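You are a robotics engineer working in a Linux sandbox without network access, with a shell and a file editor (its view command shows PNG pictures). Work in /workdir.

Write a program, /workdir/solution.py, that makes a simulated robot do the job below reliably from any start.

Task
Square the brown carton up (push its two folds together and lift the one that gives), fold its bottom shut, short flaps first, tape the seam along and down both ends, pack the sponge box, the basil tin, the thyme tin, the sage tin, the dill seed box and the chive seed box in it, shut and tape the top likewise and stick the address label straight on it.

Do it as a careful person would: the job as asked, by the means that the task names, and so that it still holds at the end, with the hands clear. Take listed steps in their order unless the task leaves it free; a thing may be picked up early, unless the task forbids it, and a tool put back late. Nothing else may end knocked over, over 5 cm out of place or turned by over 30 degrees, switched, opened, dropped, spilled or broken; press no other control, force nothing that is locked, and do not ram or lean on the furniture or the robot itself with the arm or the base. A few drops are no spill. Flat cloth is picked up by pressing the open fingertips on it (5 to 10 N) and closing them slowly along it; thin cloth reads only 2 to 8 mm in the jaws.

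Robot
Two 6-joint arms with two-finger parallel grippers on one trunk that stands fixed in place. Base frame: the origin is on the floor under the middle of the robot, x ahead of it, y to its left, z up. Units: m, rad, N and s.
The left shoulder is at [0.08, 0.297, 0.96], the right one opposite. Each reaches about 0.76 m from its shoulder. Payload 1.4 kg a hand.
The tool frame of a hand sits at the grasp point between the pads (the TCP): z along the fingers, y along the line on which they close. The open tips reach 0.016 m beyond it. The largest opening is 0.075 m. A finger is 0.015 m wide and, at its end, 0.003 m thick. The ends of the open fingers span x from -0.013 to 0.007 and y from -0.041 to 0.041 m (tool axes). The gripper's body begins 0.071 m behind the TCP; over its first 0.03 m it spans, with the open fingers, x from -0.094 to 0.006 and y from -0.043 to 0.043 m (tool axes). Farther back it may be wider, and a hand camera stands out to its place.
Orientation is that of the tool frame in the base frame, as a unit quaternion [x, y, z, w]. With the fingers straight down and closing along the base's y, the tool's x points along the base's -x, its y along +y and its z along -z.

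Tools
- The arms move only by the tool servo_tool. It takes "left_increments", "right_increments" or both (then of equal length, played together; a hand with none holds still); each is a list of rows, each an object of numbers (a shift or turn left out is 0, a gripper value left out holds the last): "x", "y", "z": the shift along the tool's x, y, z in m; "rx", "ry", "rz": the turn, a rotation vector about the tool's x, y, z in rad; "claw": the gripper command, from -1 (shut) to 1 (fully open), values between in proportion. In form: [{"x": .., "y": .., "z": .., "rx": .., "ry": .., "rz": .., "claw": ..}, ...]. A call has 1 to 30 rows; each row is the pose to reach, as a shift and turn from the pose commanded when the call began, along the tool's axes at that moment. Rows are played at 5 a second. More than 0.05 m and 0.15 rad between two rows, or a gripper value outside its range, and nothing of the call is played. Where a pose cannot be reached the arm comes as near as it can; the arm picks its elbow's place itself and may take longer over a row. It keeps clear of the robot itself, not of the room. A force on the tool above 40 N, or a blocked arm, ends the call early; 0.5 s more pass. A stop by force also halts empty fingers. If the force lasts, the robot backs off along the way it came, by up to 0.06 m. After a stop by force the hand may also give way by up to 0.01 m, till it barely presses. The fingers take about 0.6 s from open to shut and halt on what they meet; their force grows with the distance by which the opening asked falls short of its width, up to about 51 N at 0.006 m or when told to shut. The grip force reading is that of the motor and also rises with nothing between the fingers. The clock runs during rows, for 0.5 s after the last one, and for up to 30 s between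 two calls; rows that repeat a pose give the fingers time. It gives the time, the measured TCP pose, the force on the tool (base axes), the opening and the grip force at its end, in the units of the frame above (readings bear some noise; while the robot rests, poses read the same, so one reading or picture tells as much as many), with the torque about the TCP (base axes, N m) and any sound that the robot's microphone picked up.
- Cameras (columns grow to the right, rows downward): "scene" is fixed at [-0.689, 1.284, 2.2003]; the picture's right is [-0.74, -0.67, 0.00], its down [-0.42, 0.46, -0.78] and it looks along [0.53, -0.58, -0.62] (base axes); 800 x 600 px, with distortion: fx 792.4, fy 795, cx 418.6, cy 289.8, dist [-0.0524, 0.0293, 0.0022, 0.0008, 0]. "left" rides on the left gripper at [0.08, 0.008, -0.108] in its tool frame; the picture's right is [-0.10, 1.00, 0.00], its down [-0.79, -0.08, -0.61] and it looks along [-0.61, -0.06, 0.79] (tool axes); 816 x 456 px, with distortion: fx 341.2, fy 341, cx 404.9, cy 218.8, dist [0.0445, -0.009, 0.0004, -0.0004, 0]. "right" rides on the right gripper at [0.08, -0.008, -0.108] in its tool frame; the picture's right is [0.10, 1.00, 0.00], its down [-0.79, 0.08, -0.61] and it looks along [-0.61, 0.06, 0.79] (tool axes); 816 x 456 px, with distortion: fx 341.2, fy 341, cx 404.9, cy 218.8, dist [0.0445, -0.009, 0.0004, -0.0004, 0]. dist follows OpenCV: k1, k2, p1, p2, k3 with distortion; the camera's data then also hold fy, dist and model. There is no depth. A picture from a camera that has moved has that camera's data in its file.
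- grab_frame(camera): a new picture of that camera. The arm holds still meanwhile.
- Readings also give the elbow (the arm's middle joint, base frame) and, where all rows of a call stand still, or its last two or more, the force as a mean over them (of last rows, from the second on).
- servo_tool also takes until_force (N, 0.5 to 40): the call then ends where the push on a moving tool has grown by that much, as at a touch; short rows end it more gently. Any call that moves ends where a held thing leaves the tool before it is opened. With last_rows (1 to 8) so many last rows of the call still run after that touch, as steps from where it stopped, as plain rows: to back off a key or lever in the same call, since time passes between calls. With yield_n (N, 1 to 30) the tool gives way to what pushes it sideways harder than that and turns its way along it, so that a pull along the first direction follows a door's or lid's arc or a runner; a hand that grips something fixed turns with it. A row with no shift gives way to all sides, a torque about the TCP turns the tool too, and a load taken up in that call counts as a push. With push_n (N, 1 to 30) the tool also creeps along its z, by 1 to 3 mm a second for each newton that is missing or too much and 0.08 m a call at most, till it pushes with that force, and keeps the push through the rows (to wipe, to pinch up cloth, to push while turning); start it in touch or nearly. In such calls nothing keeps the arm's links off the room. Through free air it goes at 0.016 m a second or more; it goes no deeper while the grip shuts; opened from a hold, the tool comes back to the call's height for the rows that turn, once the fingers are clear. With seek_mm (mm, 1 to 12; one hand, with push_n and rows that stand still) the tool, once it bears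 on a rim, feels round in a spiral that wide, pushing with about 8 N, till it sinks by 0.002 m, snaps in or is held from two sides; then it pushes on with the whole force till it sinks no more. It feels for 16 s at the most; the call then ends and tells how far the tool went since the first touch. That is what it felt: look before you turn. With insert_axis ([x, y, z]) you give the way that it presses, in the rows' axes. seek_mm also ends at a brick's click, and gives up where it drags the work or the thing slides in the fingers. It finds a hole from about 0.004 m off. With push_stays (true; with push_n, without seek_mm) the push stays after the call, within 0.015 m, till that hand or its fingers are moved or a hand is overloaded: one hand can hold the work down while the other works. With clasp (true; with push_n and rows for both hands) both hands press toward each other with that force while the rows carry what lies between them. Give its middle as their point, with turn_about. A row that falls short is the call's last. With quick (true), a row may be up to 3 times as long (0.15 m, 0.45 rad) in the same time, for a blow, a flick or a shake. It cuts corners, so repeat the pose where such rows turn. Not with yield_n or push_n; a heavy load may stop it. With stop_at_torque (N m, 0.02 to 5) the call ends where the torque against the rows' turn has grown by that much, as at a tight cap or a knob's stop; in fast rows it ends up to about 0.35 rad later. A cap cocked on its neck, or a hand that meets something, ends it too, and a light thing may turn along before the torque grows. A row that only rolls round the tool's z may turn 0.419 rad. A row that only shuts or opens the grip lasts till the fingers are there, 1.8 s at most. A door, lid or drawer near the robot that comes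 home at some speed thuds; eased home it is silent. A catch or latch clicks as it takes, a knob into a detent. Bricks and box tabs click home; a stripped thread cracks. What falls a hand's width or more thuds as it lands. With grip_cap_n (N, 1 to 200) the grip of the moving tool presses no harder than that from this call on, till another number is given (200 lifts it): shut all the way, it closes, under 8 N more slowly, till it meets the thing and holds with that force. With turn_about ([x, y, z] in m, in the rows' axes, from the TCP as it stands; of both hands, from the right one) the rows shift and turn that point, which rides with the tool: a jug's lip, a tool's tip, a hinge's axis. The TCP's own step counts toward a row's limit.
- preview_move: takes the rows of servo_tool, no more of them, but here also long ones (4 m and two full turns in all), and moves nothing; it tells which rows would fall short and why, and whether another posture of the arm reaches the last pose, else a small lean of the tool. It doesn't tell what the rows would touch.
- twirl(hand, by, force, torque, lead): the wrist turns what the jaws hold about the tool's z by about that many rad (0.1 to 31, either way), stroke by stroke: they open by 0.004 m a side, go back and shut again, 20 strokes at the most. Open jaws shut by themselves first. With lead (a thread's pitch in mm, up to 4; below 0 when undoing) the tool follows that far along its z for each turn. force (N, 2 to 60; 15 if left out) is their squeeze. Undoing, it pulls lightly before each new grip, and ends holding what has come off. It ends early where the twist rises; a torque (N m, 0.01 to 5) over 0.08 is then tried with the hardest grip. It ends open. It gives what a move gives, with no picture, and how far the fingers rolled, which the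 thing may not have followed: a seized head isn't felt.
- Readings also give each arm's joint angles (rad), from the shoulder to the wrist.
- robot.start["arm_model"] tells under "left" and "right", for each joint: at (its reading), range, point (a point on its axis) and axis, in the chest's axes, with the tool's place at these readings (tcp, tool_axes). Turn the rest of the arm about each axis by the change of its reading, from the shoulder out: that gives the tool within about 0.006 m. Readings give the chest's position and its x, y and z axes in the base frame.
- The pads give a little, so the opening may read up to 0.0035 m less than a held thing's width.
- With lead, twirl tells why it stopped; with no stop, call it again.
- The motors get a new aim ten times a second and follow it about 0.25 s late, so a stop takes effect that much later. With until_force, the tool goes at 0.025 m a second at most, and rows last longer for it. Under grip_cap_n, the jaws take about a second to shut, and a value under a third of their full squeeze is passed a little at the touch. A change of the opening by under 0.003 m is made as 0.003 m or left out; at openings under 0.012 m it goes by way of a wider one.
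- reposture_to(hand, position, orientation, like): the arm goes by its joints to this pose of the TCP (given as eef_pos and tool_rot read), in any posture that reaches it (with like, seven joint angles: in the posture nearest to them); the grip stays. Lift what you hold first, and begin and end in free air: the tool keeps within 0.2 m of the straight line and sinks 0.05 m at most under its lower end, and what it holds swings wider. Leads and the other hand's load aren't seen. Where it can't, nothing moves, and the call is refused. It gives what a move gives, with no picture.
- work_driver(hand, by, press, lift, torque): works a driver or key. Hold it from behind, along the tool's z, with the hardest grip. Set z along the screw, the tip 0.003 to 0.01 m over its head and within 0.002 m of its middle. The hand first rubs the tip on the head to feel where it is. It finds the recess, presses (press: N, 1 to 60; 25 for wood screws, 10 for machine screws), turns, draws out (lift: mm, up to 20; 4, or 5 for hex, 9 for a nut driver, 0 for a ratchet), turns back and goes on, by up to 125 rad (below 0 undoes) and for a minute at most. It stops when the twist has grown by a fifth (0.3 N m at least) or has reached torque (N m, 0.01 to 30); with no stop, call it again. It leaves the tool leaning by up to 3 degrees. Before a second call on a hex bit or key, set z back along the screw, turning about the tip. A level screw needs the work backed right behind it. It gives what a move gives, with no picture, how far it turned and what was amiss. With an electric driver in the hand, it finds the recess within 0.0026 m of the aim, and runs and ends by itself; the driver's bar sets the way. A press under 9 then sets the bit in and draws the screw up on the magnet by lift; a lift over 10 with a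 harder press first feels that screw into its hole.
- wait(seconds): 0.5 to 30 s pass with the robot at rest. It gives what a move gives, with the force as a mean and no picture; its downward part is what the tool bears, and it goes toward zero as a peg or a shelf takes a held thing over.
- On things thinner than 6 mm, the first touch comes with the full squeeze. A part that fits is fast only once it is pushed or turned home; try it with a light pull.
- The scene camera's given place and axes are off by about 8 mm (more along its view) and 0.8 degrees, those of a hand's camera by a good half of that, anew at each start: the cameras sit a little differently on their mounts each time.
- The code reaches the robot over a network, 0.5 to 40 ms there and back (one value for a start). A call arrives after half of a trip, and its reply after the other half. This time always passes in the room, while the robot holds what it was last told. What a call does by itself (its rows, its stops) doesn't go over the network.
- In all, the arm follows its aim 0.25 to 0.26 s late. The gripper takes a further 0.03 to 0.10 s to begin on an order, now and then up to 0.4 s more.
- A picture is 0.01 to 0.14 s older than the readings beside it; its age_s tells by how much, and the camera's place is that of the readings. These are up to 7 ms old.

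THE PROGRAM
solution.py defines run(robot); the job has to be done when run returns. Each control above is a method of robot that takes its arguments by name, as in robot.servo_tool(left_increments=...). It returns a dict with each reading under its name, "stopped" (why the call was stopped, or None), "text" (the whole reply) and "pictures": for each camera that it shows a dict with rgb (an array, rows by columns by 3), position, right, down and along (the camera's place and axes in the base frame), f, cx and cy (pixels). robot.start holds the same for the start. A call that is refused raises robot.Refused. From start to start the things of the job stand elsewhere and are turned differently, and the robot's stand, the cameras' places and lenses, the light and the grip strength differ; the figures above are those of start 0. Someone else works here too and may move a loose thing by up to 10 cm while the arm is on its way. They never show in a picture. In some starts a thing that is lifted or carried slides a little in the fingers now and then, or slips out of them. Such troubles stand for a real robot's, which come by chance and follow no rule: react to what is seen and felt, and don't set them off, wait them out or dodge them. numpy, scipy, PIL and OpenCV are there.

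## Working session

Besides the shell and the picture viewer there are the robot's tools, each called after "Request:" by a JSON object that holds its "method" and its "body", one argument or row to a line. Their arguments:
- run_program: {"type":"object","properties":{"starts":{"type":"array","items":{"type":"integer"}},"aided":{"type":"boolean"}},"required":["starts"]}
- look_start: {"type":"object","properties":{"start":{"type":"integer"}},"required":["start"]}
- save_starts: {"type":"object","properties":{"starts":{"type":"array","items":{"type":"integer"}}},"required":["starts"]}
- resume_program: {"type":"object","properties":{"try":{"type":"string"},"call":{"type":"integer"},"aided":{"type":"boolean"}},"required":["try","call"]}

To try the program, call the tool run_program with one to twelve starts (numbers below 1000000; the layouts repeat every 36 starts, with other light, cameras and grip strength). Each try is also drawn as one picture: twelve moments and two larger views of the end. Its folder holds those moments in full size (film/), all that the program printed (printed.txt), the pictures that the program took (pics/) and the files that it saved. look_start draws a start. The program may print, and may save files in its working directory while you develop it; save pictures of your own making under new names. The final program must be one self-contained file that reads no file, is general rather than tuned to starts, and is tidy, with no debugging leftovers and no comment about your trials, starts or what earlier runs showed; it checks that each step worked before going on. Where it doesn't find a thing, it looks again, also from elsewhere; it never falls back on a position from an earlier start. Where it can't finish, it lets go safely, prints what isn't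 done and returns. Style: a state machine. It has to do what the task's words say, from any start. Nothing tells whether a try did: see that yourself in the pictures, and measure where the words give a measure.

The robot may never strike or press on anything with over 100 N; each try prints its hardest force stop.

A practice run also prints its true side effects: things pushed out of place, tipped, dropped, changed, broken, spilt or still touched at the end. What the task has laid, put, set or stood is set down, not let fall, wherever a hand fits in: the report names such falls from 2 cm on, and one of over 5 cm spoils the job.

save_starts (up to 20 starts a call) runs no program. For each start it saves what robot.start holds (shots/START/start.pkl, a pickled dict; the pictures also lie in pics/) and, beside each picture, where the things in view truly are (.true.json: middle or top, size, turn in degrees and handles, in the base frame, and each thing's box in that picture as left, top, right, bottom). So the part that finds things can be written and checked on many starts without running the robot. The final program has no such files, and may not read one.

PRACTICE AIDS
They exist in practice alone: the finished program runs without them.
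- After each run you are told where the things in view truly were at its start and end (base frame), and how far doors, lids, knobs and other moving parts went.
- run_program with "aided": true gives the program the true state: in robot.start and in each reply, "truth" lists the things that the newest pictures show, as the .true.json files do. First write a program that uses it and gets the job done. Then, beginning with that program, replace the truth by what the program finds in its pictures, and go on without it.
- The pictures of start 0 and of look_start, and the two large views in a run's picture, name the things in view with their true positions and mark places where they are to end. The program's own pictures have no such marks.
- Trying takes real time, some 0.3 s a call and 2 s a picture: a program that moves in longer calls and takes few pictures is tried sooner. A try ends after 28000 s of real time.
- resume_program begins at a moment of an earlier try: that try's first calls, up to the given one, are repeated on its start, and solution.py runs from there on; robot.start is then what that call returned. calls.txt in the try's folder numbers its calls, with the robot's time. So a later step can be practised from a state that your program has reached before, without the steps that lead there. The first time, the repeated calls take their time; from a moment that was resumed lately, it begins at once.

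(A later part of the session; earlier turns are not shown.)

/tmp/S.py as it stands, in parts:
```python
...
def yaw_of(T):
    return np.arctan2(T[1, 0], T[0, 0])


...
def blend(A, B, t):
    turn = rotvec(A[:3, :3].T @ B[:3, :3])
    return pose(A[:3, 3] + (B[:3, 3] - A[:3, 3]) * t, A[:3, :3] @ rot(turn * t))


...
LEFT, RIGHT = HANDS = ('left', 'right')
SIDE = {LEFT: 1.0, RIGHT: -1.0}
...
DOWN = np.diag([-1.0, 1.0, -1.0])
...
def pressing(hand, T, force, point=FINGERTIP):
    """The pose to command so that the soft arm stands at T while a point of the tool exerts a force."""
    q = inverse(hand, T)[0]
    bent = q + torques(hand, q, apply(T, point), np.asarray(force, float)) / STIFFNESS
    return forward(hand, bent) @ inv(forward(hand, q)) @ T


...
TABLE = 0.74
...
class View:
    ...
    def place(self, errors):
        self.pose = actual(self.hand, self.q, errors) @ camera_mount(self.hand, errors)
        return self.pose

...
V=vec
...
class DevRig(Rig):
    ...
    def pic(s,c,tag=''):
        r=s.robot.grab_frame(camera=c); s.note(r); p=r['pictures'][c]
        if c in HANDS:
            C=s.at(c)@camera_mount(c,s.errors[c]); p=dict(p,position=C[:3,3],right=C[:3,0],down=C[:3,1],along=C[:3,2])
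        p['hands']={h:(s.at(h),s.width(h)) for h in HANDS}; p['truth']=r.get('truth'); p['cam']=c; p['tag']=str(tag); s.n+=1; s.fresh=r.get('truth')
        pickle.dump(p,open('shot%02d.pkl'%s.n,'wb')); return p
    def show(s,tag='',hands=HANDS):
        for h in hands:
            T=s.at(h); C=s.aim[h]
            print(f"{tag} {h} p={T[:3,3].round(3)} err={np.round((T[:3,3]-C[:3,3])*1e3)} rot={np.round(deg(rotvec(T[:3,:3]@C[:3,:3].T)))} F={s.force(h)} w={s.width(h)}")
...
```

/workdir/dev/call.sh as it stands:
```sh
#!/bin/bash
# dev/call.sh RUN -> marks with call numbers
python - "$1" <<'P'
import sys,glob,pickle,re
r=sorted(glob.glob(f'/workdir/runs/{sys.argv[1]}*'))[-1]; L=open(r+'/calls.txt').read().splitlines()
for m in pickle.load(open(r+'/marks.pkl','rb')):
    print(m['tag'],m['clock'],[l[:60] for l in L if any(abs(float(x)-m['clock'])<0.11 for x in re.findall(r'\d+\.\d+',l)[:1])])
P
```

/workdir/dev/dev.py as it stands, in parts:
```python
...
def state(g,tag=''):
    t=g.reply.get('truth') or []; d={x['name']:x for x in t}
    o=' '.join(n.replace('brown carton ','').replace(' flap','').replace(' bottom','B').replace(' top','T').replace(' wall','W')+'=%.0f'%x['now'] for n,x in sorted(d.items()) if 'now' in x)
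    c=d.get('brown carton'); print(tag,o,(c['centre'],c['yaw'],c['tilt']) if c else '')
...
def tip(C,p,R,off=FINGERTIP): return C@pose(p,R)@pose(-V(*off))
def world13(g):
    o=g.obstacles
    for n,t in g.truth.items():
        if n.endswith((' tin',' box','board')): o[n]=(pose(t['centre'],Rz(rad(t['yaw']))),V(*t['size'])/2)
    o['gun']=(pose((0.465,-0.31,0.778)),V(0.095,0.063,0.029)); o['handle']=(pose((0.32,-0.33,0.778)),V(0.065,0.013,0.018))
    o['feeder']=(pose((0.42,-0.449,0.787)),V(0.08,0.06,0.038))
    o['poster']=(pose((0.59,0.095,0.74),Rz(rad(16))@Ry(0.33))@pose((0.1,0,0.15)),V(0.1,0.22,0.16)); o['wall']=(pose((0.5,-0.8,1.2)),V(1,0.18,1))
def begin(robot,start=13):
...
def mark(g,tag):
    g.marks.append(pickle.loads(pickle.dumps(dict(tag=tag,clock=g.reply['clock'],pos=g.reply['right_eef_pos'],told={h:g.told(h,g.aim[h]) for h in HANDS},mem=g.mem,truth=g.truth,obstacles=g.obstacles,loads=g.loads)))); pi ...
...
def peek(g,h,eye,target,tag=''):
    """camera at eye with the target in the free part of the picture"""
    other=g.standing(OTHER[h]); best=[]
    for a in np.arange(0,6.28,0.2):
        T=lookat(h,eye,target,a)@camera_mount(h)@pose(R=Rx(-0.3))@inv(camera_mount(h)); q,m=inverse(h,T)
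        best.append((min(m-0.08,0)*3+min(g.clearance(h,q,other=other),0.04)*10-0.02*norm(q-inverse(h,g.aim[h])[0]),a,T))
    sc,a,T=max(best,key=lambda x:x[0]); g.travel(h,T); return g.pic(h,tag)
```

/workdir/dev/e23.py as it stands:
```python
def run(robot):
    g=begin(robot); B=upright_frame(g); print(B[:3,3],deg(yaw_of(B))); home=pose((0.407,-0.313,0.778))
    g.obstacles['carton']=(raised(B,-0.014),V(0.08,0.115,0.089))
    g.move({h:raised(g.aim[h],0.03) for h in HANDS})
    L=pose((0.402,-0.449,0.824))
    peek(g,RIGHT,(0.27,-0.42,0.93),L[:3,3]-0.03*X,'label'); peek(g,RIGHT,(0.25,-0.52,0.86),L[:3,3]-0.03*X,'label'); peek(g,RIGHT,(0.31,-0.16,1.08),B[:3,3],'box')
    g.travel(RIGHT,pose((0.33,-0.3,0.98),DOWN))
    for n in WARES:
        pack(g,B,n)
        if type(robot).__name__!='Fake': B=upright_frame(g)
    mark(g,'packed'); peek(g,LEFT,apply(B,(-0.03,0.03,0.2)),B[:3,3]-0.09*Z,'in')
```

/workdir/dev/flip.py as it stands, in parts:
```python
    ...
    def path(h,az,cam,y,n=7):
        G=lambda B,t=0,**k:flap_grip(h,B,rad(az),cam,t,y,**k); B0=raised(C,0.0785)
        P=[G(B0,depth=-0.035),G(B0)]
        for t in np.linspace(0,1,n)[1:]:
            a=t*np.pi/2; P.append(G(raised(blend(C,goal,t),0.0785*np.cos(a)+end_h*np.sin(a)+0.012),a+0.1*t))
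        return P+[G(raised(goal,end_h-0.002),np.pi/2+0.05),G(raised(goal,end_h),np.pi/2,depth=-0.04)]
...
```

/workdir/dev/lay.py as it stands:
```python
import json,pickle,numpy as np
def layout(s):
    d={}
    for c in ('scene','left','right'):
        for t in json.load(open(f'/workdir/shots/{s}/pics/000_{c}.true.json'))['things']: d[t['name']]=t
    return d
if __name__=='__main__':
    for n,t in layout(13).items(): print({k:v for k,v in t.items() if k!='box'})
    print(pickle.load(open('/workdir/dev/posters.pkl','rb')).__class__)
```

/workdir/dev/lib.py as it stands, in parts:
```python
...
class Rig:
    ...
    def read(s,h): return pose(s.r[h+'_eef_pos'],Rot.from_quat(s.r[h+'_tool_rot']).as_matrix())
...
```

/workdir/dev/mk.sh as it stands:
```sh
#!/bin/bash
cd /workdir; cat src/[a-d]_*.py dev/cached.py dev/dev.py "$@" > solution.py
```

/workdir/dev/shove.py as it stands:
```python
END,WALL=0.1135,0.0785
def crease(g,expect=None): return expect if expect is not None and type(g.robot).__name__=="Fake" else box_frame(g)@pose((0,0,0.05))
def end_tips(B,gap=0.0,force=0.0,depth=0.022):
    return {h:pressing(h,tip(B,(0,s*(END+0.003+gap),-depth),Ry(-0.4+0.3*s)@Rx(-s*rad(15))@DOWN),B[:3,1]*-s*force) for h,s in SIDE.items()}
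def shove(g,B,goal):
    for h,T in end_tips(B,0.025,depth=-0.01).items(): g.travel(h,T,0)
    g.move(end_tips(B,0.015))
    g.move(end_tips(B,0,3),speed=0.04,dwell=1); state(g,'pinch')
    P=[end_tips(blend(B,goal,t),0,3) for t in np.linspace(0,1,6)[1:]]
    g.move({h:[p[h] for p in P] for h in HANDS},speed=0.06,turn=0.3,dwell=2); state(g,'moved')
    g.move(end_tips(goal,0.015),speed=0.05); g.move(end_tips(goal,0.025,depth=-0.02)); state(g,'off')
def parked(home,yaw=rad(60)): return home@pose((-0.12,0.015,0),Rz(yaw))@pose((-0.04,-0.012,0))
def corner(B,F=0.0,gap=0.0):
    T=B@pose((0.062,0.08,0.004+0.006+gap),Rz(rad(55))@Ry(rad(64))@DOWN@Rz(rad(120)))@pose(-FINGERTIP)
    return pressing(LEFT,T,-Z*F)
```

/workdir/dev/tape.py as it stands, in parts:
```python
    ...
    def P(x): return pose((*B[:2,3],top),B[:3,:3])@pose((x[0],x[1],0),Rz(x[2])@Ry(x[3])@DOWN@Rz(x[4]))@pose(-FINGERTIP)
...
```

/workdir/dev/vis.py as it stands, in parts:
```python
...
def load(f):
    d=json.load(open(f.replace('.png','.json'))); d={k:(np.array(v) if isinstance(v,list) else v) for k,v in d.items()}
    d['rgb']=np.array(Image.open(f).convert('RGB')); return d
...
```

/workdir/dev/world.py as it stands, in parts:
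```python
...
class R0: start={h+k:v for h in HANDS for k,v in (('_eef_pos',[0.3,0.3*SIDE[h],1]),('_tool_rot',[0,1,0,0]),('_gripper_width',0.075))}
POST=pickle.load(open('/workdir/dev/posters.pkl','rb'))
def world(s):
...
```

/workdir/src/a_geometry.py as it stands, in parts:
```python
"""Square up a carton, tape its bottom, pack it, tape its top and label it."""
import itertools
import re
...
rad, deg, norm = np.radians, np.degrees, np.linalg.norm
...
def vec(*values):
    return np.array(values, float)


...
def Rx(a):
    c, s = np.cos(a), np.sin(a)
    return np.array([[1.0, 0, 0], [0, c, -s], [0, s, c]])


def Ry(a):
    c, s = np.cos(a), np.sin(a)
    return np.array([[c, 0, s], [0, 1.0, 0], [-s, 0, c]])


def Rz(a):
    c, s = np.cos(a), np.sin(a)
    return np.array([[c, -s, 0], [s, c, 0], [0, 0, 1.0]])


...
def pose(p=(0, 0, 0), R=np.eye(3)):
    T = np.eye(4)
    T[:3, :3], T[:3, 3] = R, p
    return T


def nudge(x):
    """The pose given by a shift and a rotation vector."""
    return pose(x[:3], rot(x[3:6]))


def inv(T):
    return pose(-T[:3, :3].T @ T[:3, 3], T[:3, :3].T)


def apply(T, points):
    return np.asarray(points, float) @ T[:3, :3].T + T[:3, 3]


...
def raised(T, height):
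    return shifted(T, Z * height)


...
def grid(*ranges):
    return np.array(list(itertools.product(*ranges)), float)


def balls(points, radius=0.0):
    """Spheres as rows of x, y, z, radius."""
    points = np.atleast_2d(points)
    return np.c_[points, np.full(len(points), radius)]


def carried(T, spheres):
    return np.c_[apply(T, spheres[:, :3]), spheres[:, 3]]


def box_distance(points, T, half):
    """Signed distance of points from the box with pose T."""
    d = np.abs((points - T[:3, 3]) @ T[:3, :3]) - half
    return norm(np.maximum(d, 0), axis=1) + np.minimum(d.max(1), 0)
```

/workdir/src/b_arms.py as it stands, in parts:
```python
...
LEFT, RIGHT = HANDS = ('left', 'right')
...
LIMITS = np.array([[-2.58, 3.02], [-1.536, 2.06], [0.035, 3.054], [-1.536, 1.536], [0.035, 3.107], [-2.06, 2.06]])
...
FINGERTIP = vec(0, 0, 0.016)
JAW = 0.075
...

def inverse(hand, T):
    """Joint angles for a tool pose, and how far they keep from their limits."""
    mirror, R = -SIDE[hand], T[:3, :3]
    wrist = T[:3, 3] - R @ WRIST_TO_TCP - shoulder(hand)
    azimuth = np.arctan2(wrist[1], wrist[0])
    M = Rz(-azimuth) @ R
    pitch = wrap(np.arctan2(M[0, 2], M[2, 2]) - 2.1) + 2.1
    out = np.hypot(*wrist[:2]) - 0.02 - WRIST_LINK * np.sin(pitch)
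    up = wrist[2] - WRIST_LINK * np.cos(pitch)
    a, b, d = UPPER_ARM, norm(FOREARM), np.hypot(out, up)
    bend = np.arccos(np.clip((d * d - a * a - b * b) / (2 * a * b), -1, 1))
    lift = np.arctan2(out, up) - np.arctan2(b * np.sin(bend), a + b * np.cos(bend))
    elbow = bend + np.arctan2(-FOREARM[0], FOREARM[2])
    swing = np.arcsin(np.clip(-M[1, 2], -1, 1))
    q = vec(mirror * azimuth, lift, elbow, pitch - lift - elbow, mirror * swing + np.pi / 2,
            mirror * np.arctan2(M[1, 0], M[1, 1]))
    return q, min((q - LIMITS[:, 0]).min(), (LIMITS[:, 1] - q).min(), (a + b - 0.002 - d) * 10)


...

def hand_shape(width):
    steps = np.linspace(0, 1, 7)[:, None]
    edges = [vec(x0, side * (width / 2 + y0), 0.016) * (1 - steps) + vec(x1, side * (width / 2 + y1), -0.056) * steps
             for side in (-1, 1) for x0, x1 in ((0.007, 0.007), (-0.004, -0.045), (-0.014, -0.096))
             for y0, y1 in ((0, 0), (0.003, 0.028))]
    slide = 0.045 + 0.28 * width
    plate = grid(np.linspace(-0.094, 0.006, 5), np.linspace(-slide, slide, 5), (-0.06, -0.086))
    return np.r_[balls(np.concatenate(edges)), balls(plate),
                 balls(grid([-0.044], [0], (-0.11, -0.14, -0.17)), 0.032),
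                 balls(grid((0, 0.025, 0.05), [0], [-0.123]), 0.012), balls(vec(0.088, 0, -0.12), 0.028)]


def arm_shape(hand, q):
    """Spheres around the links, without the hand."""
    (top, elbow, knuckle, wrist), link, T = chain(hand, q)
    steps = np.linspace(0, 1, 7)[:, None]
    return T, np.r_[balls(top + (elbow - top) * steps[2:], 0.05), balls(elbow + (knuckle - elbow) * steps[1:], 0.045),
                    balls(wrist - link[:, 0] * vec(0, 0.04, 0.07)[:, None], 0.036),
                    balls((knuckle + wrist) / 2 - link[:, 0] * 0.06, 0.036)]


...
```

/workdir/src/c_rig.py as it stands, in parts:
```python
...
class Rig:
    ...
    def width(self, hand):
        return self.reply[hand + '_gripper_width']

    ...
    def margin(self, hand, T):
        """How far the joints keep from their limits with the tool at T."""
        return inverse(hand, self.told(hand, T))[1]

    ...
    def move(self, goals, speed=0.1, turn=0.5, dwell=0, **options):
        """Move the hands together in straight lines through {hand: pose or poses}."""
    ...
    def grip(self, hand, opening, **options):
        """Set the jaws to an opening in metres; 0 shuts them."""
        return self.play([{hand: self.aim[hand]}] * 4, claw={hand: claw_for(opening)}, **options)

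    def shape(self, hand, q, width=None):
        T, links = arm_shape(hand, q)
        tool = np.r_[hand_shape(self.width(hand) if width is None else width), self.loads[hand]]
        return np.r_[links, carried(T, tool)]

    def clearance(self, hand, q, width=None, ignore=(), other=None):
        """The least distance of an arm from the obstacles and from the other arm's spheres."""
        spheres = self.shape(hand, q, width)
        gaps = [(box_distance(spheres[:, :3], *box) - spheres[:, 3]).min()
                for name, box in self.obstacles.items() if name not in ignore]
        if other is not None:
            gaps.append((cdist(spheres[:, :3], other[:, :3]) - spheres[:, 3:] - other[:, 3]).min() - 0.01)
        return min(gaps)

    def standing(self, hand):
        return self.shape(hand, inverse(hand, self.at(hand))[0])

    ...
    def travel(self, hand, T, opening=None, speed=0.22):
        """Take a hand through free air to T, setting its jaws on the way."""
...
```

```bash
cd /workdir; python - <<'E'
import re
p='src/b_arms.py'; s=open(p).read()
s=s.replace('''def inverse(hand, T):
    """Joint angles for a tool pose, and how far they keep from their limits."""''','''def solve(hand, T):
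    """Joint angles for a tool pose, and how far each, and the arm's stretch, keeps from its limit."""''')
s=s.replace('''    return q, min((q - LIMITS[:, 0]).min(), (LIMITS[:, 1] - q).min(), (a + b - 0.002 - d) * 10)
''','''    return q, np.r_[np.minimum(q - LIMITS[:, 0], LIMITS[:, 1] - q), (a + b - 0.002 - d) * 10]


def inverse(hand, T):
    q, margins = solve(hand, T)
    return q, margins.min()
''')
old=s[s.index('def hand_shape'):s.index('def arm_shape')]
s=s.replace(old,'''@functools.lru_cache(maxsize=None)
def hand_shape(width):
    steps = np.linspace(0, 1, 7)[:, None]
    edges = [vec(x0, side * (width / 2 + y0), 0.016) * (1 - steps) + vec(x1, side * (width / 2 + y1), -0.056) * steps
             for side in (-1, 1) for x0, x1 in ((0.007, 0.007), (-0.004, -0.045), (-0.014, -0.096))
             for y0, y1 in ((0, 0), (0.003, 0.028))]
    slide = 0.045 + 0.28 * width
    plate = grid(np.linspace(-0.094, 0.006, 5), np.linspace(-slide, slide, 5), (-0.06, -0.086))
    camera = apply(pose((0.087, 0, -0.117), Ry(-0.656)), grid((-0.012, 0.012), (-0.02, 0, 0.02), (-0.003, 0.003)))
    return np.r_[balls(np.concatenate(edges)), balls(plate), balls(grid([-0.044], [0], (-0.11, -0.14, -0.17)), 0.032),
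                 balls(grid((0, 0.025, 0.05), [0], [-0.123]), 0.012), balls(camera, 0.012)]


''')
open(p,'w').write(s)
p='src/a_geometry.py'; s=open(p).read(); s=s.replace('import itertools','import functools\nimport itertools'); open(p,'w').write(s)
p='src/c_rig.py'; s=open(p).read()
old=s[s.index('    def clearance'):s.index('    def standing')]
s=s.replace(old,'''    def gaps(self, spheres, boxes):
        return np.min([box_distance(spheres[:, :3], *box) for box in boxes], axis=0) - spheres[:, 3]

    def around(self, ignore=()):
        return [box for name, box in self.obstacles.items() if not name.startswith(ignore)]

    def clearance(self, hand, q, width=None, ignore=(), other=None):
        """The least distance of an arm from the obstacles and from the other arm's spheres."""
        spheres = self.shape(hand, q, width)
        gap = self.gaps(spheres, self.around(ignore)).min()
        if other is None:
            return gap
        return min(gap, (cdist(spheres[:, :3], other[:, :3]) - spheres[:, 3:] - other[:, 3]).min() - 0.01)

    def eased(self, hand, T, point, boxes, width=0.0, room=0.01, hold=1.0):
        """The pose near T that is within reach and leaves room to the boxes; a point of the tool is held in place."""
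        def moved(x):
            return T @ pose(point) @ nudge(x) @ pose(-point)

        def faults(x):
            q, margins = solve(hand, moved(x))
            tight = np.maximum(room - self.gaps(self.shape(hand, q, width), boxes), 0)
            return np.r_[hold * x[:3], 0.025 * x[3:], tight, 0.3 * np.maximum(0.08 - margins, 0)]

        return moved(least_squares(faults, np.zeros(6), x_scale=[0.1] * 3 + [1] * 3, max_nfev=20, ftol=1e-3).x)

''')
s=s.replace("hand_shape(self.width(hand) if width is None else width)","hand_shape(round(self.width(hand) if width is None else width, 3))")
open(p,'w').write(s)
E
cat > dev/pack.py <<'E'
TIN,SEED=V(0.05,0.05,0.032),V(0.06,0.042,0.024)
WARES={'sponge box':(V(0.08,0.052,0.042),(0.044,0.008,0.008,0.0)),'basil tin':(TIN,(-0.03,0.035,0.035,0.0)),'thyme tin':(TIN,(-0.03,-0.017,0.034,0.0)),
       'sage tin':(TIN,(-0.03,-0.02,-0.02,0.0)),'dill seed box':(SEED,(0.04,0.004,0.004,0.042)),'chive seed box':(SEED,(-0.028,0.004,0.004,0.032))}
def lean_at(y): return rad(5)+6.5*y
def ware_grip(size,lean): return pose((0,0,size[2]/2-0.015),Ry(-lean)@np.diag([1.,-1,-1]))@pose(-FINGERTIP)
def shaft(F):
    return [(F@pose(R=Rz(k*np.pi/2))@pose((d+0.03,0,0.085)),V(0.03,w+0.06,0.085)) for k,(d,w) in enumerate(((0.075,0.11),(0.11,0.075))*2)]
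def pack_path(g,F,size,slot,way):
    x,y0,y1,base=slot; lean=lean_at((y0+y1)/2); over=max(0.048,base+0.012); G=ware_grip(size,lean); centre=inv(G)[:3,3]; boxes=shaft(F)+g.around(('carton','table')); out=[]
    for x_,y,z,hold in ((0,0.025,0.19,0.3),(0,0.025,0.14,0.3),(0,0.022,0.1,0.3),(0,0.02,over+0.015,0.3),(x,y0,over,1),(x,y0,base+0.003,2),(x,y1,base+0.003,2)):
        R=Rz(way*np.pi/2)@Rx(-8*x_*way)@Ry(lean-lean_at(y))
        T=g.eased(LEFT,F@pose((x_,way*y,z+size[2]/2),R)@G,centre,boxes,size[1]+0.006,0.012 if hold<1 else 0.005,hold)
        I=inv(F)@T@inv(G); out.append(raised(T,z+abs(I[2,:3])@size/2-I[2,3]))
    return lean,out
def pack(g,B,name,way):
    size,slot=WARES[name]; F=pose((*B[:2,3],0.748),B[:3,:3]); lean,P=pack_path(g,F,size,slot,way); t=g.truth[name]; g.obstacles.pop(name,None)
    I=pose(t['centre'],Rz(rad(t['yaw']))); turns=np.arange(0,6.28,np.pi/4 if 'tin' in name else np.pi)
    def worth(T): q,m=inverse(LEFT,T); return min(m,0.3)+20*min(g.clearance(LEFT,q,size[1]+0.02,ignore=('table','goods board')),0.015)-0.02*abs(q[5]-inverse(LEFT,P[0])[0][5])
    T=max((I@pose(R=Rz(a))@ware_grip(size,lean) for a in turns),key=worth); print(name,[int(100*g.margin(LEFT,p)) for p in [T]+P],g.gap(LEFT,T,size[1]+0.02,('table','goods board')),[int(1e3*g.gaps(g.shape(LEFT,inverse(LEFT,p)[0],size[1]+0.006),shaft(F)).min()) for p in P])
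    I=inv(F)@P[-1]@inv(ware_grip(size,lean)); print('  plan',(I[:3,3]*1e3).round(),deg(np.arccos(I[2,2])).round())
    g.travel(LEFT,raised(T,0.06),min(JAW,size[1]+0.022)); g.move({LEFT:T},speed=0.06,dwell=1); g.grip(LEFT,0,grip_cap_n=15); print('  grip',g.width(LEFT),g.reply['left_grasp_force'])
    g.loads[LEFT]=carried(inv(ware_grip(size,lean)),balls([0,0,0],size[2]/2+0.005)); g.move({LEFT:raised(T,0.06)})
    g.travel(LEFT,P[0]); g.loads[LEFT]=np.zeros((0,4)); g.move({LEFT:P[1:4]},speed=0.08); g.move({LEFT:P[4:]},speed=0.04,dwell=1); g.show(' ',[LEFT])
    w=g.truth[name]; print('  held',(apply(inv(F),w['centre'])*1e3).round(),w['tilt'],w['foot_top_z'])
    g.grip(LEFT,size[1]+0.008)
    g.move({LEFT:[raised(P[-1],0.03),P[3]]},speed=0.05); g.move({LEFT:P[2::-1]}); g.pic('scene'); c=g.truth['brown carton']; print('  box',c['centre'],c['yaw'],c['tilt'])
    print('  ',[(n[:5],(apply(inv(F),g.truth[n]['centre'])*1e3).round().tolist(),g.truth[n]['tilt']) for n in WARES if abs(apply(inv(F),g.truth[n]['centre'])[1])<0.15])
def upright_frame(g):
    c=g.truth['brown carton']; B=pose(c['centre'],Rz(rad(c['yaw']+90)))@pose((-0.0762,0.003,0)); B[2,3]=0.843; return B
E
sed -i 's/pack(g,B,n)/pack(g,B,n,WAY)/' dev/e23.py
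for w in 1 -1; do echo "WAY=$w" > /tmp/w.py; dev/mk.sh dev/flip1.py dev/fold.py dev/gun2.py dev/tape.py dev/shove.py dev/turn.py dev/pack.py /tmp/w.py dev/e23.py; python dev/fake.py 065_start13 upright 2>&1 | grep  'plan\|box \[n\|tin \[\|x \[[0-9-]*,\|limit\|clock\|Err\|Trou'; done
```

```text
sponge box [37, -4, 4, 5, 5, 49, 62, 62] ('poster', -19) [72, 31, 14, 11, 4, 3, 3]
  plan [43.  7. 34.] 23.0
  limit left -0.04
basil tin [44, 0, 2, 4, 5, 2, 4, 4] ('dill seed box', 21) [57, 29, 14, 11, 4, -18, -18]
  plan [-28.  33.  24.] 9.0
  limit left -0.04
thyme tin [40, 2, 4, 5, 5, 1, 25, 4] ('sage tin', 17) [54, 27, 12, 11, 4, 0, -18]
  plan [-28.  32.  24.] 9.0
  limit left -0.04
sage tin [96, 1, 2, 3, 4, 7, 28, 28] ('carton', 51) [55, 29, 15, 11, 4, 1, 1]
  plan [-28. -20.  26.] 12.0
dill seed box [18, 3, 4, 5, 5, 46, 47, 47] ('chive seed box', 19) [53, 27, 14, 13, 4, 4, 4]
  plan [40.  4. 63.] 20.0
chive seed box [41, 3, 4, 5, 5, 3, 4, 4] ('poster', -5) [53, 27, 14, 14, 4, 4, 4]
  plan [-27.   4.  52.] 11.0
  limit left -0.04
clock 528.8000000000005 cpu 5.870298385620117
sponge box [37, 3, 3, 3, 2, 2, 2, 2] ('poster', -19) [62, 28, 11, 4, 3, 1, 1]
  plan [43. -7. 38.] 31.0
basil tin [64, 3, 3, 3, 2, 3, 2, 2] ('dill seed box', 33) [53, 19, 9, 6, 8, -9, -9]
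  plan [-25. -34.  20.] 2.0
thyme tin [83, 3, 3, 3, 2, 2, 2, 2] ('chive seed box', 26) [54, 21, 8, 6, 0, -2, -7]
  plan [-25. -33.  23.] 8.0
sage tin [49, 3, 3, 3, 2, 2, 2, 2] ('chive seed box', 42) [57, 23, 11, 6, 0, -4, -4]
  plan [-26.  18.  24.] 9.0
dill seed box [18, 3, 3, 3, 2, 2, 2, 2] ('chive seed box', 19) [53, 20, 10, 7, 3, 2, 2]
  plan [40. -4. 69.] 30.0
chive seed box [41, 3, 3, 3, 2, 3, 3, 3] ('poster', -5) [53, 20, 10, 7, 4, 3, 3]
  plan [-28.  -4.  51.] 10.0
clock 525.1000000000003 cpu 4.103836536407471
```

```bash
cd /workdir; python - <<'E'
import pickle; print(pickle.load(open('dev/posters.pkl','rb'))[13])
p='dev/dev.py'; s=open(p).read()
s=s.replace("o['poster']=(pose((0.59,0.095,0.74),Rz(rad(16))@Ry(0.33))@pose((0.1,0,0.15)),V(0.1,0.22,0.16))","p=pickle.load(open('/workdir/dev/posters.pkl','rb'))[13]; o['poster']=(pose((p[0],p[1],TABLE),Rz(p[2])@Ry(rad(30)))@pose((0.1,0,0.15)),V(0.1,0.215,0.155))")
open(p,'w').write(s)
p='dev/pack.py'; s=open(p).read()
s=s.replace("def pack_path(g,F,size,slot,way):\n    x,y0,y1,base=slot; lean=lean_at((y0+y1)/2);","def pack_path(g,F,size,slot,way,lean):\n    x,y0,y1,base=slot;")
a=s.index("    size,slot=WARES[name]"); b=s.index("    I=inv(F)@P[-1]")
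s=s[:a]+'''    size,slot=WARES[name]; F=pose((*B[:2,3],0.748),B[:3,:3]); t=g.truth[name]; g.obstacles.pop(name,None); best=lean_at((slot[1]+slot[2])/2)
    I=pose(t['centre'],Rz(rad(t['yaw']))); turns=np.arange(0,6.28,np.pi/4 if 'tin' in name else np.pi)
    def worth(c): q,m=inverse(LEFT,I@pose(R=Rz(c[0]))@ware_grip(size,c[1])); return 3*min(m,0.15)+40*min(g.clearance(LEFT,q,size[1]+0.02,ignore=('table','goods board')),0.012)-0.02*abs(q[5])-0.3*abs(c[1]-best)
    a,lean=max(grid(turns,best+rad([-25,-15,-8,0,8])),key=worth); T=I@pose(R=Rz(a))@ware_grip(size,lean); lean,P=pack_path(g,F,size,slot,way,lean)
    print(name,[int(100*g.margin(LEFT,p)) for p in [T]+P],round(deg(lean)),g.gap(LEFT,T,size[1]+0.02,('table','goods board')),[int(1e3*g.gaps(g.shape(LEFT,inverse(LEFT,p)[0],size[1]+0.006),shaft(F)).min()) for p in P])
'''+s[b:]
s+='''
def end_tips2(g,B,gap=0.0,force=0.0,depth=0.022,lean=rad(33)):
    out={}
    for h,s in SIDE.items():
        T=g.eased(h,tip(B,(0,s*(END+0.003+gap),-depth),Ry(-0.4+0.3*s)@Rx(-s*lean)@DOWN),FINGERTIP,g.around(('carton',)),hold=5)
        out[h]=pressing(h,T,B[:3,1]*-s*force)
    return out
def shove2(g,B,goal):
    for h,T in end_tips2(g,B,0.025,depth=0.01).items(): g.travel(h,T,0)
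    g.move(end_tips2(g,B,0,3),speed=0.04,dwell=1); state(g,'pinch')
    P=[end_tips2(g,blend(B,goal,t),0,3) for t in np.linspace(0,1,6)[1:]]
    print([[(g.gap(h,p[h]),round(g.margin(h,p[h]),2)) for h in HANDS] for p in P[::4]])
    g.move({h:[p[h] for p in P] for h in HANDS},speed=0.06,turn=0.3,dwell=2); state(g,'moved')
    g.move(end_tips2(g,goal,0.025,depth=0.01),speed=0.05); state(g,'off')
'''
open(p,'w').write(s)
E
cat > dev/e23.py <<'E'
def run(robot):
    g=begin(robot); B=upright_frame(g); print(B[:3,3],deg(yaw_of(B))); home=pose((0.407,-0.313,0.778)); fake=type(robot).__name__=='Fake'
    g.obstacles['carton']=(raised(B,-0.014),V(0.08,0.115,0.089))
    goal=pose((0.39,0.02,B[2,3]),Rz(rad(-28))); shove2(g,B,goal); B=goal if fake else upright_frame(g); print(B[:3,3],deg(yaw_of(B)))
    g.obstacles['carton']=(raised(B,-0.014),V(0.08,0.115,0.089))
    L=pose((0.402,-0.449,0.824))
    peek(g,RIGHT,(0.27,-0.42,0.93),L[:3,3]-0.03*X,'label'); peek(g,RIGHT,(0.27,-0.54,0.88),L[:3,3]-0.03*X,'label')
    g.travel(RIGHT,pose((0.33,-0.3,0.98),DOWN)); mark(g,'site')
    for n in WARES:
        pack(g,B,n,1)
        if not fake: B=upright_frame(g)
    mark(g,'packed'); peek(g,LEFT,apply(B,(-0.03,0.03,0.2)),B[:3,3]-0.09*Z,'in')
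E
dev/mk.sh dev/flip1.py dev/fold.py dev/gun2.py dev/tape.py dev/shove.py dev/turn.py dev/pack.py dev/e23.py; python dev/fake.py 065_start13 upright 2>&1 | grep  'plan\|box \[n\|tin \[\|x \[[0-9-]*,\|limit\|clock\|Err\|Trou\|^\[\['
```

```text
[0.59297231 0.09300911 0.29676137]
[[(('table', 83), np.float64(0.88)), (('gun', 26), np.float64(0.49))], [(('poster', 66), np.float64(0.36)), (('stand', 27), np.float64(0.31))]]
sponge box [37, 3, 6, 22, 35, 85, 85, 85] 8 ('poster', 17) [62, 37, 18, 13, 4, 4, 4]
  plan [44.  8. 33.] 23.0
basil tin [44, 5, 11, 26, 39, 14, 47, 47] 18 ('dill seed box', 21) [55, 32, 14, 14, 4, -19, -19]
  plan [-24.  35.  21.] 4.0
thyme tin [67, 4, 11, 26, 39, 16, 47, 47] 8 ('sage tin', 15) [55, 33, 14, 14, 4, 0, -19]
  plan [-24.  34.  24.] 9.0
sage tin [96, 3, 9, 25, 37, 18, 48, 48] -2 ('chive seed box', 42) [58, 34, 15, 14, 4, -2, -2]
  plan [-27. -21.  25.] 11.0
dill seed box [18, 4, 14, 29, 39, 84, 84, 84] 6 ('chive seed box', 19) [55, 33, 16, 16, 4, 4, 4]
  plan [40.  4. 63.] 20.0
chive seed box [66, 2, 12, 27, 40, 17, 31, 31] -2 ('poster', 19) [57, 35, 16, 16, 4, 3, 3]
  plan [-27.   4.  53.] 11.0
clock 539.1000000000004 cpu 3.5794692039489746
```

```bash
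cd /workdir; cp solution.py /tmp/S.py; python - <<'E'
import sys; sys.path[:0]=['/workdir/dev']
from world import *
g,C,home=world(13); F=pose((0.39,0.02,0.748),Rz(rad(-28))); size,slot=WARES['basil tin']
lean,P=pack_path(g,F,size,slot,1,rad(18)); T=P[-1]
sp=g.shape(LEFT,inverse(LEFT,T)[0],0.056); d=g.gaps(sp,shaft(F))
for i in np.argsort(d)[:6]: print(i,d[i].round(3),apply(inv(F),sp[i,:3]).round(3),apply(inv(T),sp[i,:3]).round(3),sp[i,3])
E
```

```text
13 -0.02 [ 0.059 -0.082  0.17 ] [-0.074  0.063 -0.166] 0.036
139 -0.003 [-0.078  0.014  0.1  ] [ 0.006 -0.061 -0.06 ] 0.0
129 -0.002 [-0.077 -0.01   0.093] [-0.019 -0.061 -0.06 ] 0.0
140 -0.001 [-0.076  0.007  0.125] [ 0.006 -0.061 -0.086] 0.0
119 -0.0 [-0.075 -0.034  0.086] [-0.044 -0.061 -0.06 ] 0.0
130 0.0 [-0.075 -0.017  0.118] [-0.019 -0.061 -0.086] 0.0
```

```bash
cd /workdir; python - <<'E'
p='dev/pack.py'; s=open(p).read()
a=s.index("WARES="); b=s.index("def lean_at")
s=s[:a]+'''WARES={'sponge box':(V(0.08,0.052,0.042),(-0.008,0.005,0.005,0.0)),'basil tin':(TIN,(0.043,0.032,0.032,0.0)),'thyme tin':(TIN,(0.043,-0.02,0.03,0.0)),
       'sage tin':(TIN,(0.043,-0.023,-0.023,0.0)),'dill seed box':(SEED,(0.04,0.0,0.0,0.032)),'chive seed box':(SEED,(-0.03,0.0,0.0,0.042))}
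'''+s[b:]
s=s.replace("speed=0.05); g.move({LEFT:P[2::-1]})","""speed=0.05)
    if 'sponge' in name:
        S=[g.eased(LEFT,tip(F,(x,0.006,z),Rz(np.pi/2)@Rx(r)@Ry(-0.1)@np.diag([1.,-1,-1])),FINGERTIP,shaft(F),0,0.005,2) for x,z,r in ((0.035,0.06,-0.15),(0.035,0.026,-0.15),(-0.012,0.026,0.05),(0,0.07,0))]
        print('  push',[int(1e3*g.gaps(g.shape(LEFT,inverse(LEFT,p)[0],0),shaft(F)).min()) for p in S]); g.grip(LEFT,0); g.move({LEFT:S},speed=0.04)
    g.move({LEFT:P[2::-1]})""")
open(p,'w').write(s)
E
sed -i 's/goal=pose((0.39,0.02,B\[2,3\]),Rz(rad(-28)))/goal=pose((0.40,0.01,B[2,3]),Rz(rad(-20)))/' dev/e23.py
dev/mk.sh dev/flip1.py dev/fold.py dev/gun2.py dev/tape.py dev/shove.py dev/turn.py dev/pack.py dev/e23.py; python dev/fake.py 065_start13 upright 2>&1 | grep  'push\|plan\|box \[n\|tin \[\|x \[[0-9-]*,\|limit\|clock\|Err\|Trou\|^\[\['
```

```text
[[(('table', 83), np.float64(0.91)), (('gun', 19), np.float64(0.52))], [(('stand', 74), np.float64(0.54)), (('gun', 49), np.float64(0.32))]]
sponge box [41, 3, 4, 9, 23, 24, 51, 51] 7 ('poster', 19) [61, 35, 19, 13, 9, 4, 4]
  plan [-8.  5. 25.] 2.0
  push [5, 4, 4, 12]
basil tin [46, 4, 5, 14, 27, 90, 96, 96] 17 ('dill seed box', 22) [55, 30, 14, 14, 4, 0, 0]
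  plan [42. 30. 28.] 23.0
thyme tin [70, 4, 5, 13, 27, 97, 96, 96] 7 ('sage tin', 15) [55, 31, 14, 14, 4, 3, 0]
  plan [42. 29. 30.] 24.0
sage tin [98, 2, 3, 12, 26, 96, 96, 96] -4 ('chive seed box', 43) [57, 33, 15, 14, 3, 3, 3]
  plan [ 42. -23.  29.] 23.0
dill seed box [23, 3, 4, 16, 29, 89, 93, 93] 5 ('chive seed box', 19) [55, 32, 16, 16, 4, 4, 4]
  plan [40.  0. 53.] 20.0
chive seed box [71, 1, 3, 15, 26, 3, 9, 9] -3 ('poster', 22) [57, 34, 16, 16, 4, 4, 4]
  plan [-30.  -0.  65.] 15.0
clock 546.1000000000001 cpu 4.013872385025024
```

Request:
{"method": "resume_program", "body": {
  "try": "065_start13",
  "call": 148,
  "aided": true
}}

```text
start 13: the program ran to its end; ended at 569 s after 82 calls; force stops 0; side effects: thyme tin was let fall 3 cm into its place; picture: runs/066_start13/film.png
truly, at the start (base frame, m): brown carton middle [0.397, 0.074, 0.742], turned -80.0 degrees; sponge box middle [0.458, 0.271, 0.77], turned 175.0 degrees; brown carton inside top [0.353, 0.067, 0.818], turned -80.0 degrees; basil tin middle [0.385, 0.453, 0.765], turned 164.0 degrees; thyme tin middle [0.373, 0.366, 0.765], turned 172.0 degrees; sage tin middle [0.361, 0.279, 0.765], turned -180.0 degrees; dill seed box middle [0.482, 0.442, 0.761], turned 169.0 degrees; chive seed box middle [0.471, 0.36, 0.761], turned 172.0 degrees; address label middle [0.402, -0.449, 0.824], turned -90.0 degrees; brown carton front bottom flap middle [0.309, 0.059, 0.742], turned to 0.0 degrees (shut 90.0, open 0.0); brown carton left bottom flap middle [0.307, 0.094, 0.748], turned to 0.0 degrees (shut 90.0, open 0.0); brown carton back bottom flap middle [0.334, -0.089, 0.751], turned to 0.0 degrees (shut 90.0, open 0.0); goods board middle [0.423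, 0.359, 0.744], turned 172.0 degrees; brown carton left wall middle [0.391, 0.109, 0.748], turned to 2.0 degrees (shut 90.0, open 0.0); brown carton back wall middle [0.422, -0.074, 0.751], turned to 178.0 degrees (shut 90.0, open 0.0); brown carton left top flap middle [0.474, 0.123, 0.748], turned to 0.0 degrees (shut 90.0, open 0.0)
truly, at the end (base frame, m): brown carton middle [0.488, -0.005, 0.792], turned -109.0 degrees; sponge box middle [0.381, 0.038, 0.767], turned 71.0 degrees; brown carton inside top [0.416, 0.02, 0.748], turned -109.0 degrees; basil tin middle [0.473, 0.042, 0.763], turned -25.0 degrees; thyme tin middle [0.377, 0.37, 0.765], turned 173.0 degrees; sage tin middle [0.457, -0.007, 0.76], turned 85.0 degrees; dill seed box middle [0.46, 0.01, 0.789], turned 71.0 degrees; chive seed box middle [0.387, 0.039, 0.8], turned 71.0 degrees; address label middle [0.402, -0.449, 0.824], turned -90.0 degrees; brown carton back top flap middle [0.341, 0.038, 0.881], turned to 0.8 degrees (shut 90.0, open 0.0); brown carton front top flap middle [0.489, -0.006, 0.881], turned to -1.0 degrees (shut 90.0, open 0.0); brown carton right top flap middle [0.378, -0.09, 0.877], turned to -0.3 degrees (shut 90.0, open 0.0); brown carton left top flap middle [0.45, 0.121, 0.877], turned to 1.4 degrees (shut 90.0, open 0.0); brown carton back wall middle [0.341, 0.038, 0.792], turned to 92.6 degrees (shut 90.0, open 0.0); brown carton right wall middle [0.378, -0.089, 0.792], turned to 87.4 degrees (shut 90.0, open 0.0); brown carton left wall middle [0.451, 0.122, 0.792], turned to 87.4 degrees (shut 90.0, open 0.0)
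truly, parts that move: brown carton front bottom flap turns from 90 (shut) to 0 (open) degrees: 0 at the start, 0 to 90.3 on the way, 90.1 at the end; brown carton left bottom flap turns from 90 (shut) to 0 (open) degrees: 0 at the start, 0 to 90.1 on the way, 89.8 at the end; brown carton back bottom flap turns from 90 (shut) to 0 (open) degrees: 0 at the start, 0 to 90.3 on the way, 90 at the end; brown carton left wall turns from 90 (shut) to 0 (open) degrees: 2 at the start, 2 to 87.5 on the way, 87.4 at the end; brown carton back wall turns from 90 (shut) to 0 (open) degrees: 178 at the start, 92.6 to 178 on the way, 92.6 at the end; brown carton left top flap turns from 90 (shut) to 0 (open) degrees: 0 at the start, 0 to 5 on the way, 1.4 at the end; brown carton right bottom flap turns from 90 (shut) to 0 (open) degrees: 91 at the start, 89.8 to 91 on the way, 89.8 at the end; brown carton right wall turns from 90 (shut) to 0 (open) degrees: 87.4 at the start, 87.4 to 87.4 on the way, 87.4 at the end
  5. 25.] 2.0
  grip 0.0508 12.9
  left p=[0.397 0.023 0.797] err=[-1. -0.  1.] rot=[0. 0. 0.] F=[ 3.1 -3.4  2.1] w=0.0508
  held [-7.  5. 22.] 2 [0.747, 0.792]
  push [5, 4, 4, 12]
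  box [0.475, -0.01, 0.792] -109.0 90
   [('spong', [-38.0, 4.0, 19.0], 3)]
basil tin [46, 4, 5, 15, 28, 90, 95, 95] 17 ('dill seed box', 22) [55, 31, 14, 14, 4, 0, 0]
  plan [42. 30. 28.] 23.0
  grip 0.049 13.6
  left p=[0.445 0.032 0.792] err=[-1.  1.  1.] rot=[0. 0. 0.] F=[-2.8  2.1  0.7] w=0.049
  held [44. 31. 30.] 23 [0.753, 0.803]
  box [0.475, -0.01, 0.792] -109.0 90
   [('spong', [-38.0, 4.0, 19.0], 3), ('basil', [48.0, 27.0, 15.0], 7)]
thyme tin [70, 4, 5, 14, 28, 97, 96, 96] 7 ('sage tin', 15) [55, 31, 14, 14, 4, 3, 0]
  plan [42. 29. 30.] 24.0
  grip 0.049 13.4
  STOP 461.9 stopped in row 3 (left hand): the held thing left the tool; the commanded pose is now the measured one []
  left p=[0.445 0.028 0.796] err=[-0. -2.  2.] rot=[-0. -0. -0.] F=[-2.3  3.2  0.6] w=0.0
  held [-140.  324.   17.] 0 [0.749, 0.781]
  box [0.482, -0.009, 0.792] -110.0 90
   [('spong', [-32.0, 8.0, 19.0], 3), ('basil', [50.0, 26.0, 14.0], 6)]
sage tin [98, 2, 3, 12, 26, 93, 93, 93] -4 ('chive seed box', 43) [57, 33, 15, 14, 3, 3, 3]
  plan [ 42. -23.  29.] 23.0
  grip 0.049 12.6
  left p=[ 0.44  -0.013  0.794] err=[ 1. -2.  1.] rot=[-0. -0. -0.] F=[-0.7  0.3  0.8] w=0.049
  held [ 47. -18.  31.] 29 [0.749, 0.81]
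  box [0.488, -0.005, 0.792] -109.0 90
   [('spong', [-35.0, 7.0, 19.0], 3), ('basil', [51.0, 42.0, 15.0], 0), ('sage ', [52.0, -10.0, 12.0], 0)]
dill seed box [23, 3, 4, 15, 28, 89, 92, 92] 5 ('chive seed box', 19) [54, 32, 16, 16, 4, 4, 4]
  plan [40. -0. 53.] 20.0
  grip 0.0412 11.8
  left p=[0.448 0.01  0.814] err=[-2.  0.  1.] rot=[-0.  0.  0.] F=[-0.3 -0.1  2.3] w=0.0412
  held [42.  4. 54.] 20 [0.783, 0.821]
  box [0.488, -0.005, 0.792] -109.0 90
   [('spong', [-39.0, 3.0, 19.0], 3), ('basil', [47.0, 37.0, 15.0], 4), ('sage ', [48.0, -15.0, 12.0], 0), ('dill ', [45.0, 2.0, 41.0], 4)]
chive seed box [71, 1, 3, 14, 25, 3, 7, 7] -3 ('poster', 22) [57, 34, 16, 16, 4, 4, 4]
  plan [-30.  -0.  65.] 15.0
  grip 0.0412 12.5
  left p=[0.391 0.032 0.827] err=[-0.  2.  1.] rot=[ 0. -0.  0.] F=[ 0.1 -1.5  1.5] w=0.0412
  held [-29.   5.  67.] 16 [0.794, 0.835]
  box [0.488, -0.005, 0.792] -109.0 90
   [('spong', [-39.0, 3.0, 19.0], 3), ('basil', [47.0, 37.0, 15.0], 4), ('sage ', [48.0, -15.0, 12.0], 0), ('dill ', [45.0, 2.0, 41.0], 4), ('chive', [-34.0, 6.0, 52.0], 3)]
MARK packed 567.3
```

```bash
cd /workdir; head -12 runs/066_start13/printed.txt; dev/call.sh 066; python dev/sm.py 066 1 2 8 9 -c 2 -s 0.9
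```

```text
 resumed 065 upright
[0.4238 0.004  0.843 ] 0.0
pinch backT=1 leftB=90 leftT=2 leftW=87 rightB=90 rightT=1 rightW=87 ([0.5, 0.01, 0.792], -90.0, 90)
[[(('table', 83), np.float64(0.88)), (('gun', 19), np.float64(0.52))], [(('stand', 74), np.float64(0.54)), (('gun', 49), np.float64(0.32))]]
moved backW=93 leftB=90 leftT=2 leftW=87 rightB=90 rightT=1 rightW=87 ([0.475, -0.009, 0.793], -109.0, 90)
off backT=1 leftB=90 leftT=1 leftW=87 rightB=90 rightT=1 rightW=87 ([0.475, -0.01, 0.792], -109.0, 90)
[0.4039 0.0176 0.843 ] -19.0
MARK site 380.7
sponge box [41, 3, 4, 10, 24, 25, 52, 52] 7 ('poster', 19) [61, 35, 19, 13, 9, 4, 4]
  plan [-8.  5. 25.] 2.0
  grip 0.0508 12.9
  left p=[0.397 0.023 0.797] err=[-1. -0.  1.] rot=[0. 0. 0.] F=[ 3.1 -3.4  2.1] w=0.0508
site 380.7 ['158 380.7 s servo_tool']
packed 567.3 ['227 567.3 s servo_tool', '228 567.3 s grab_frame']
```

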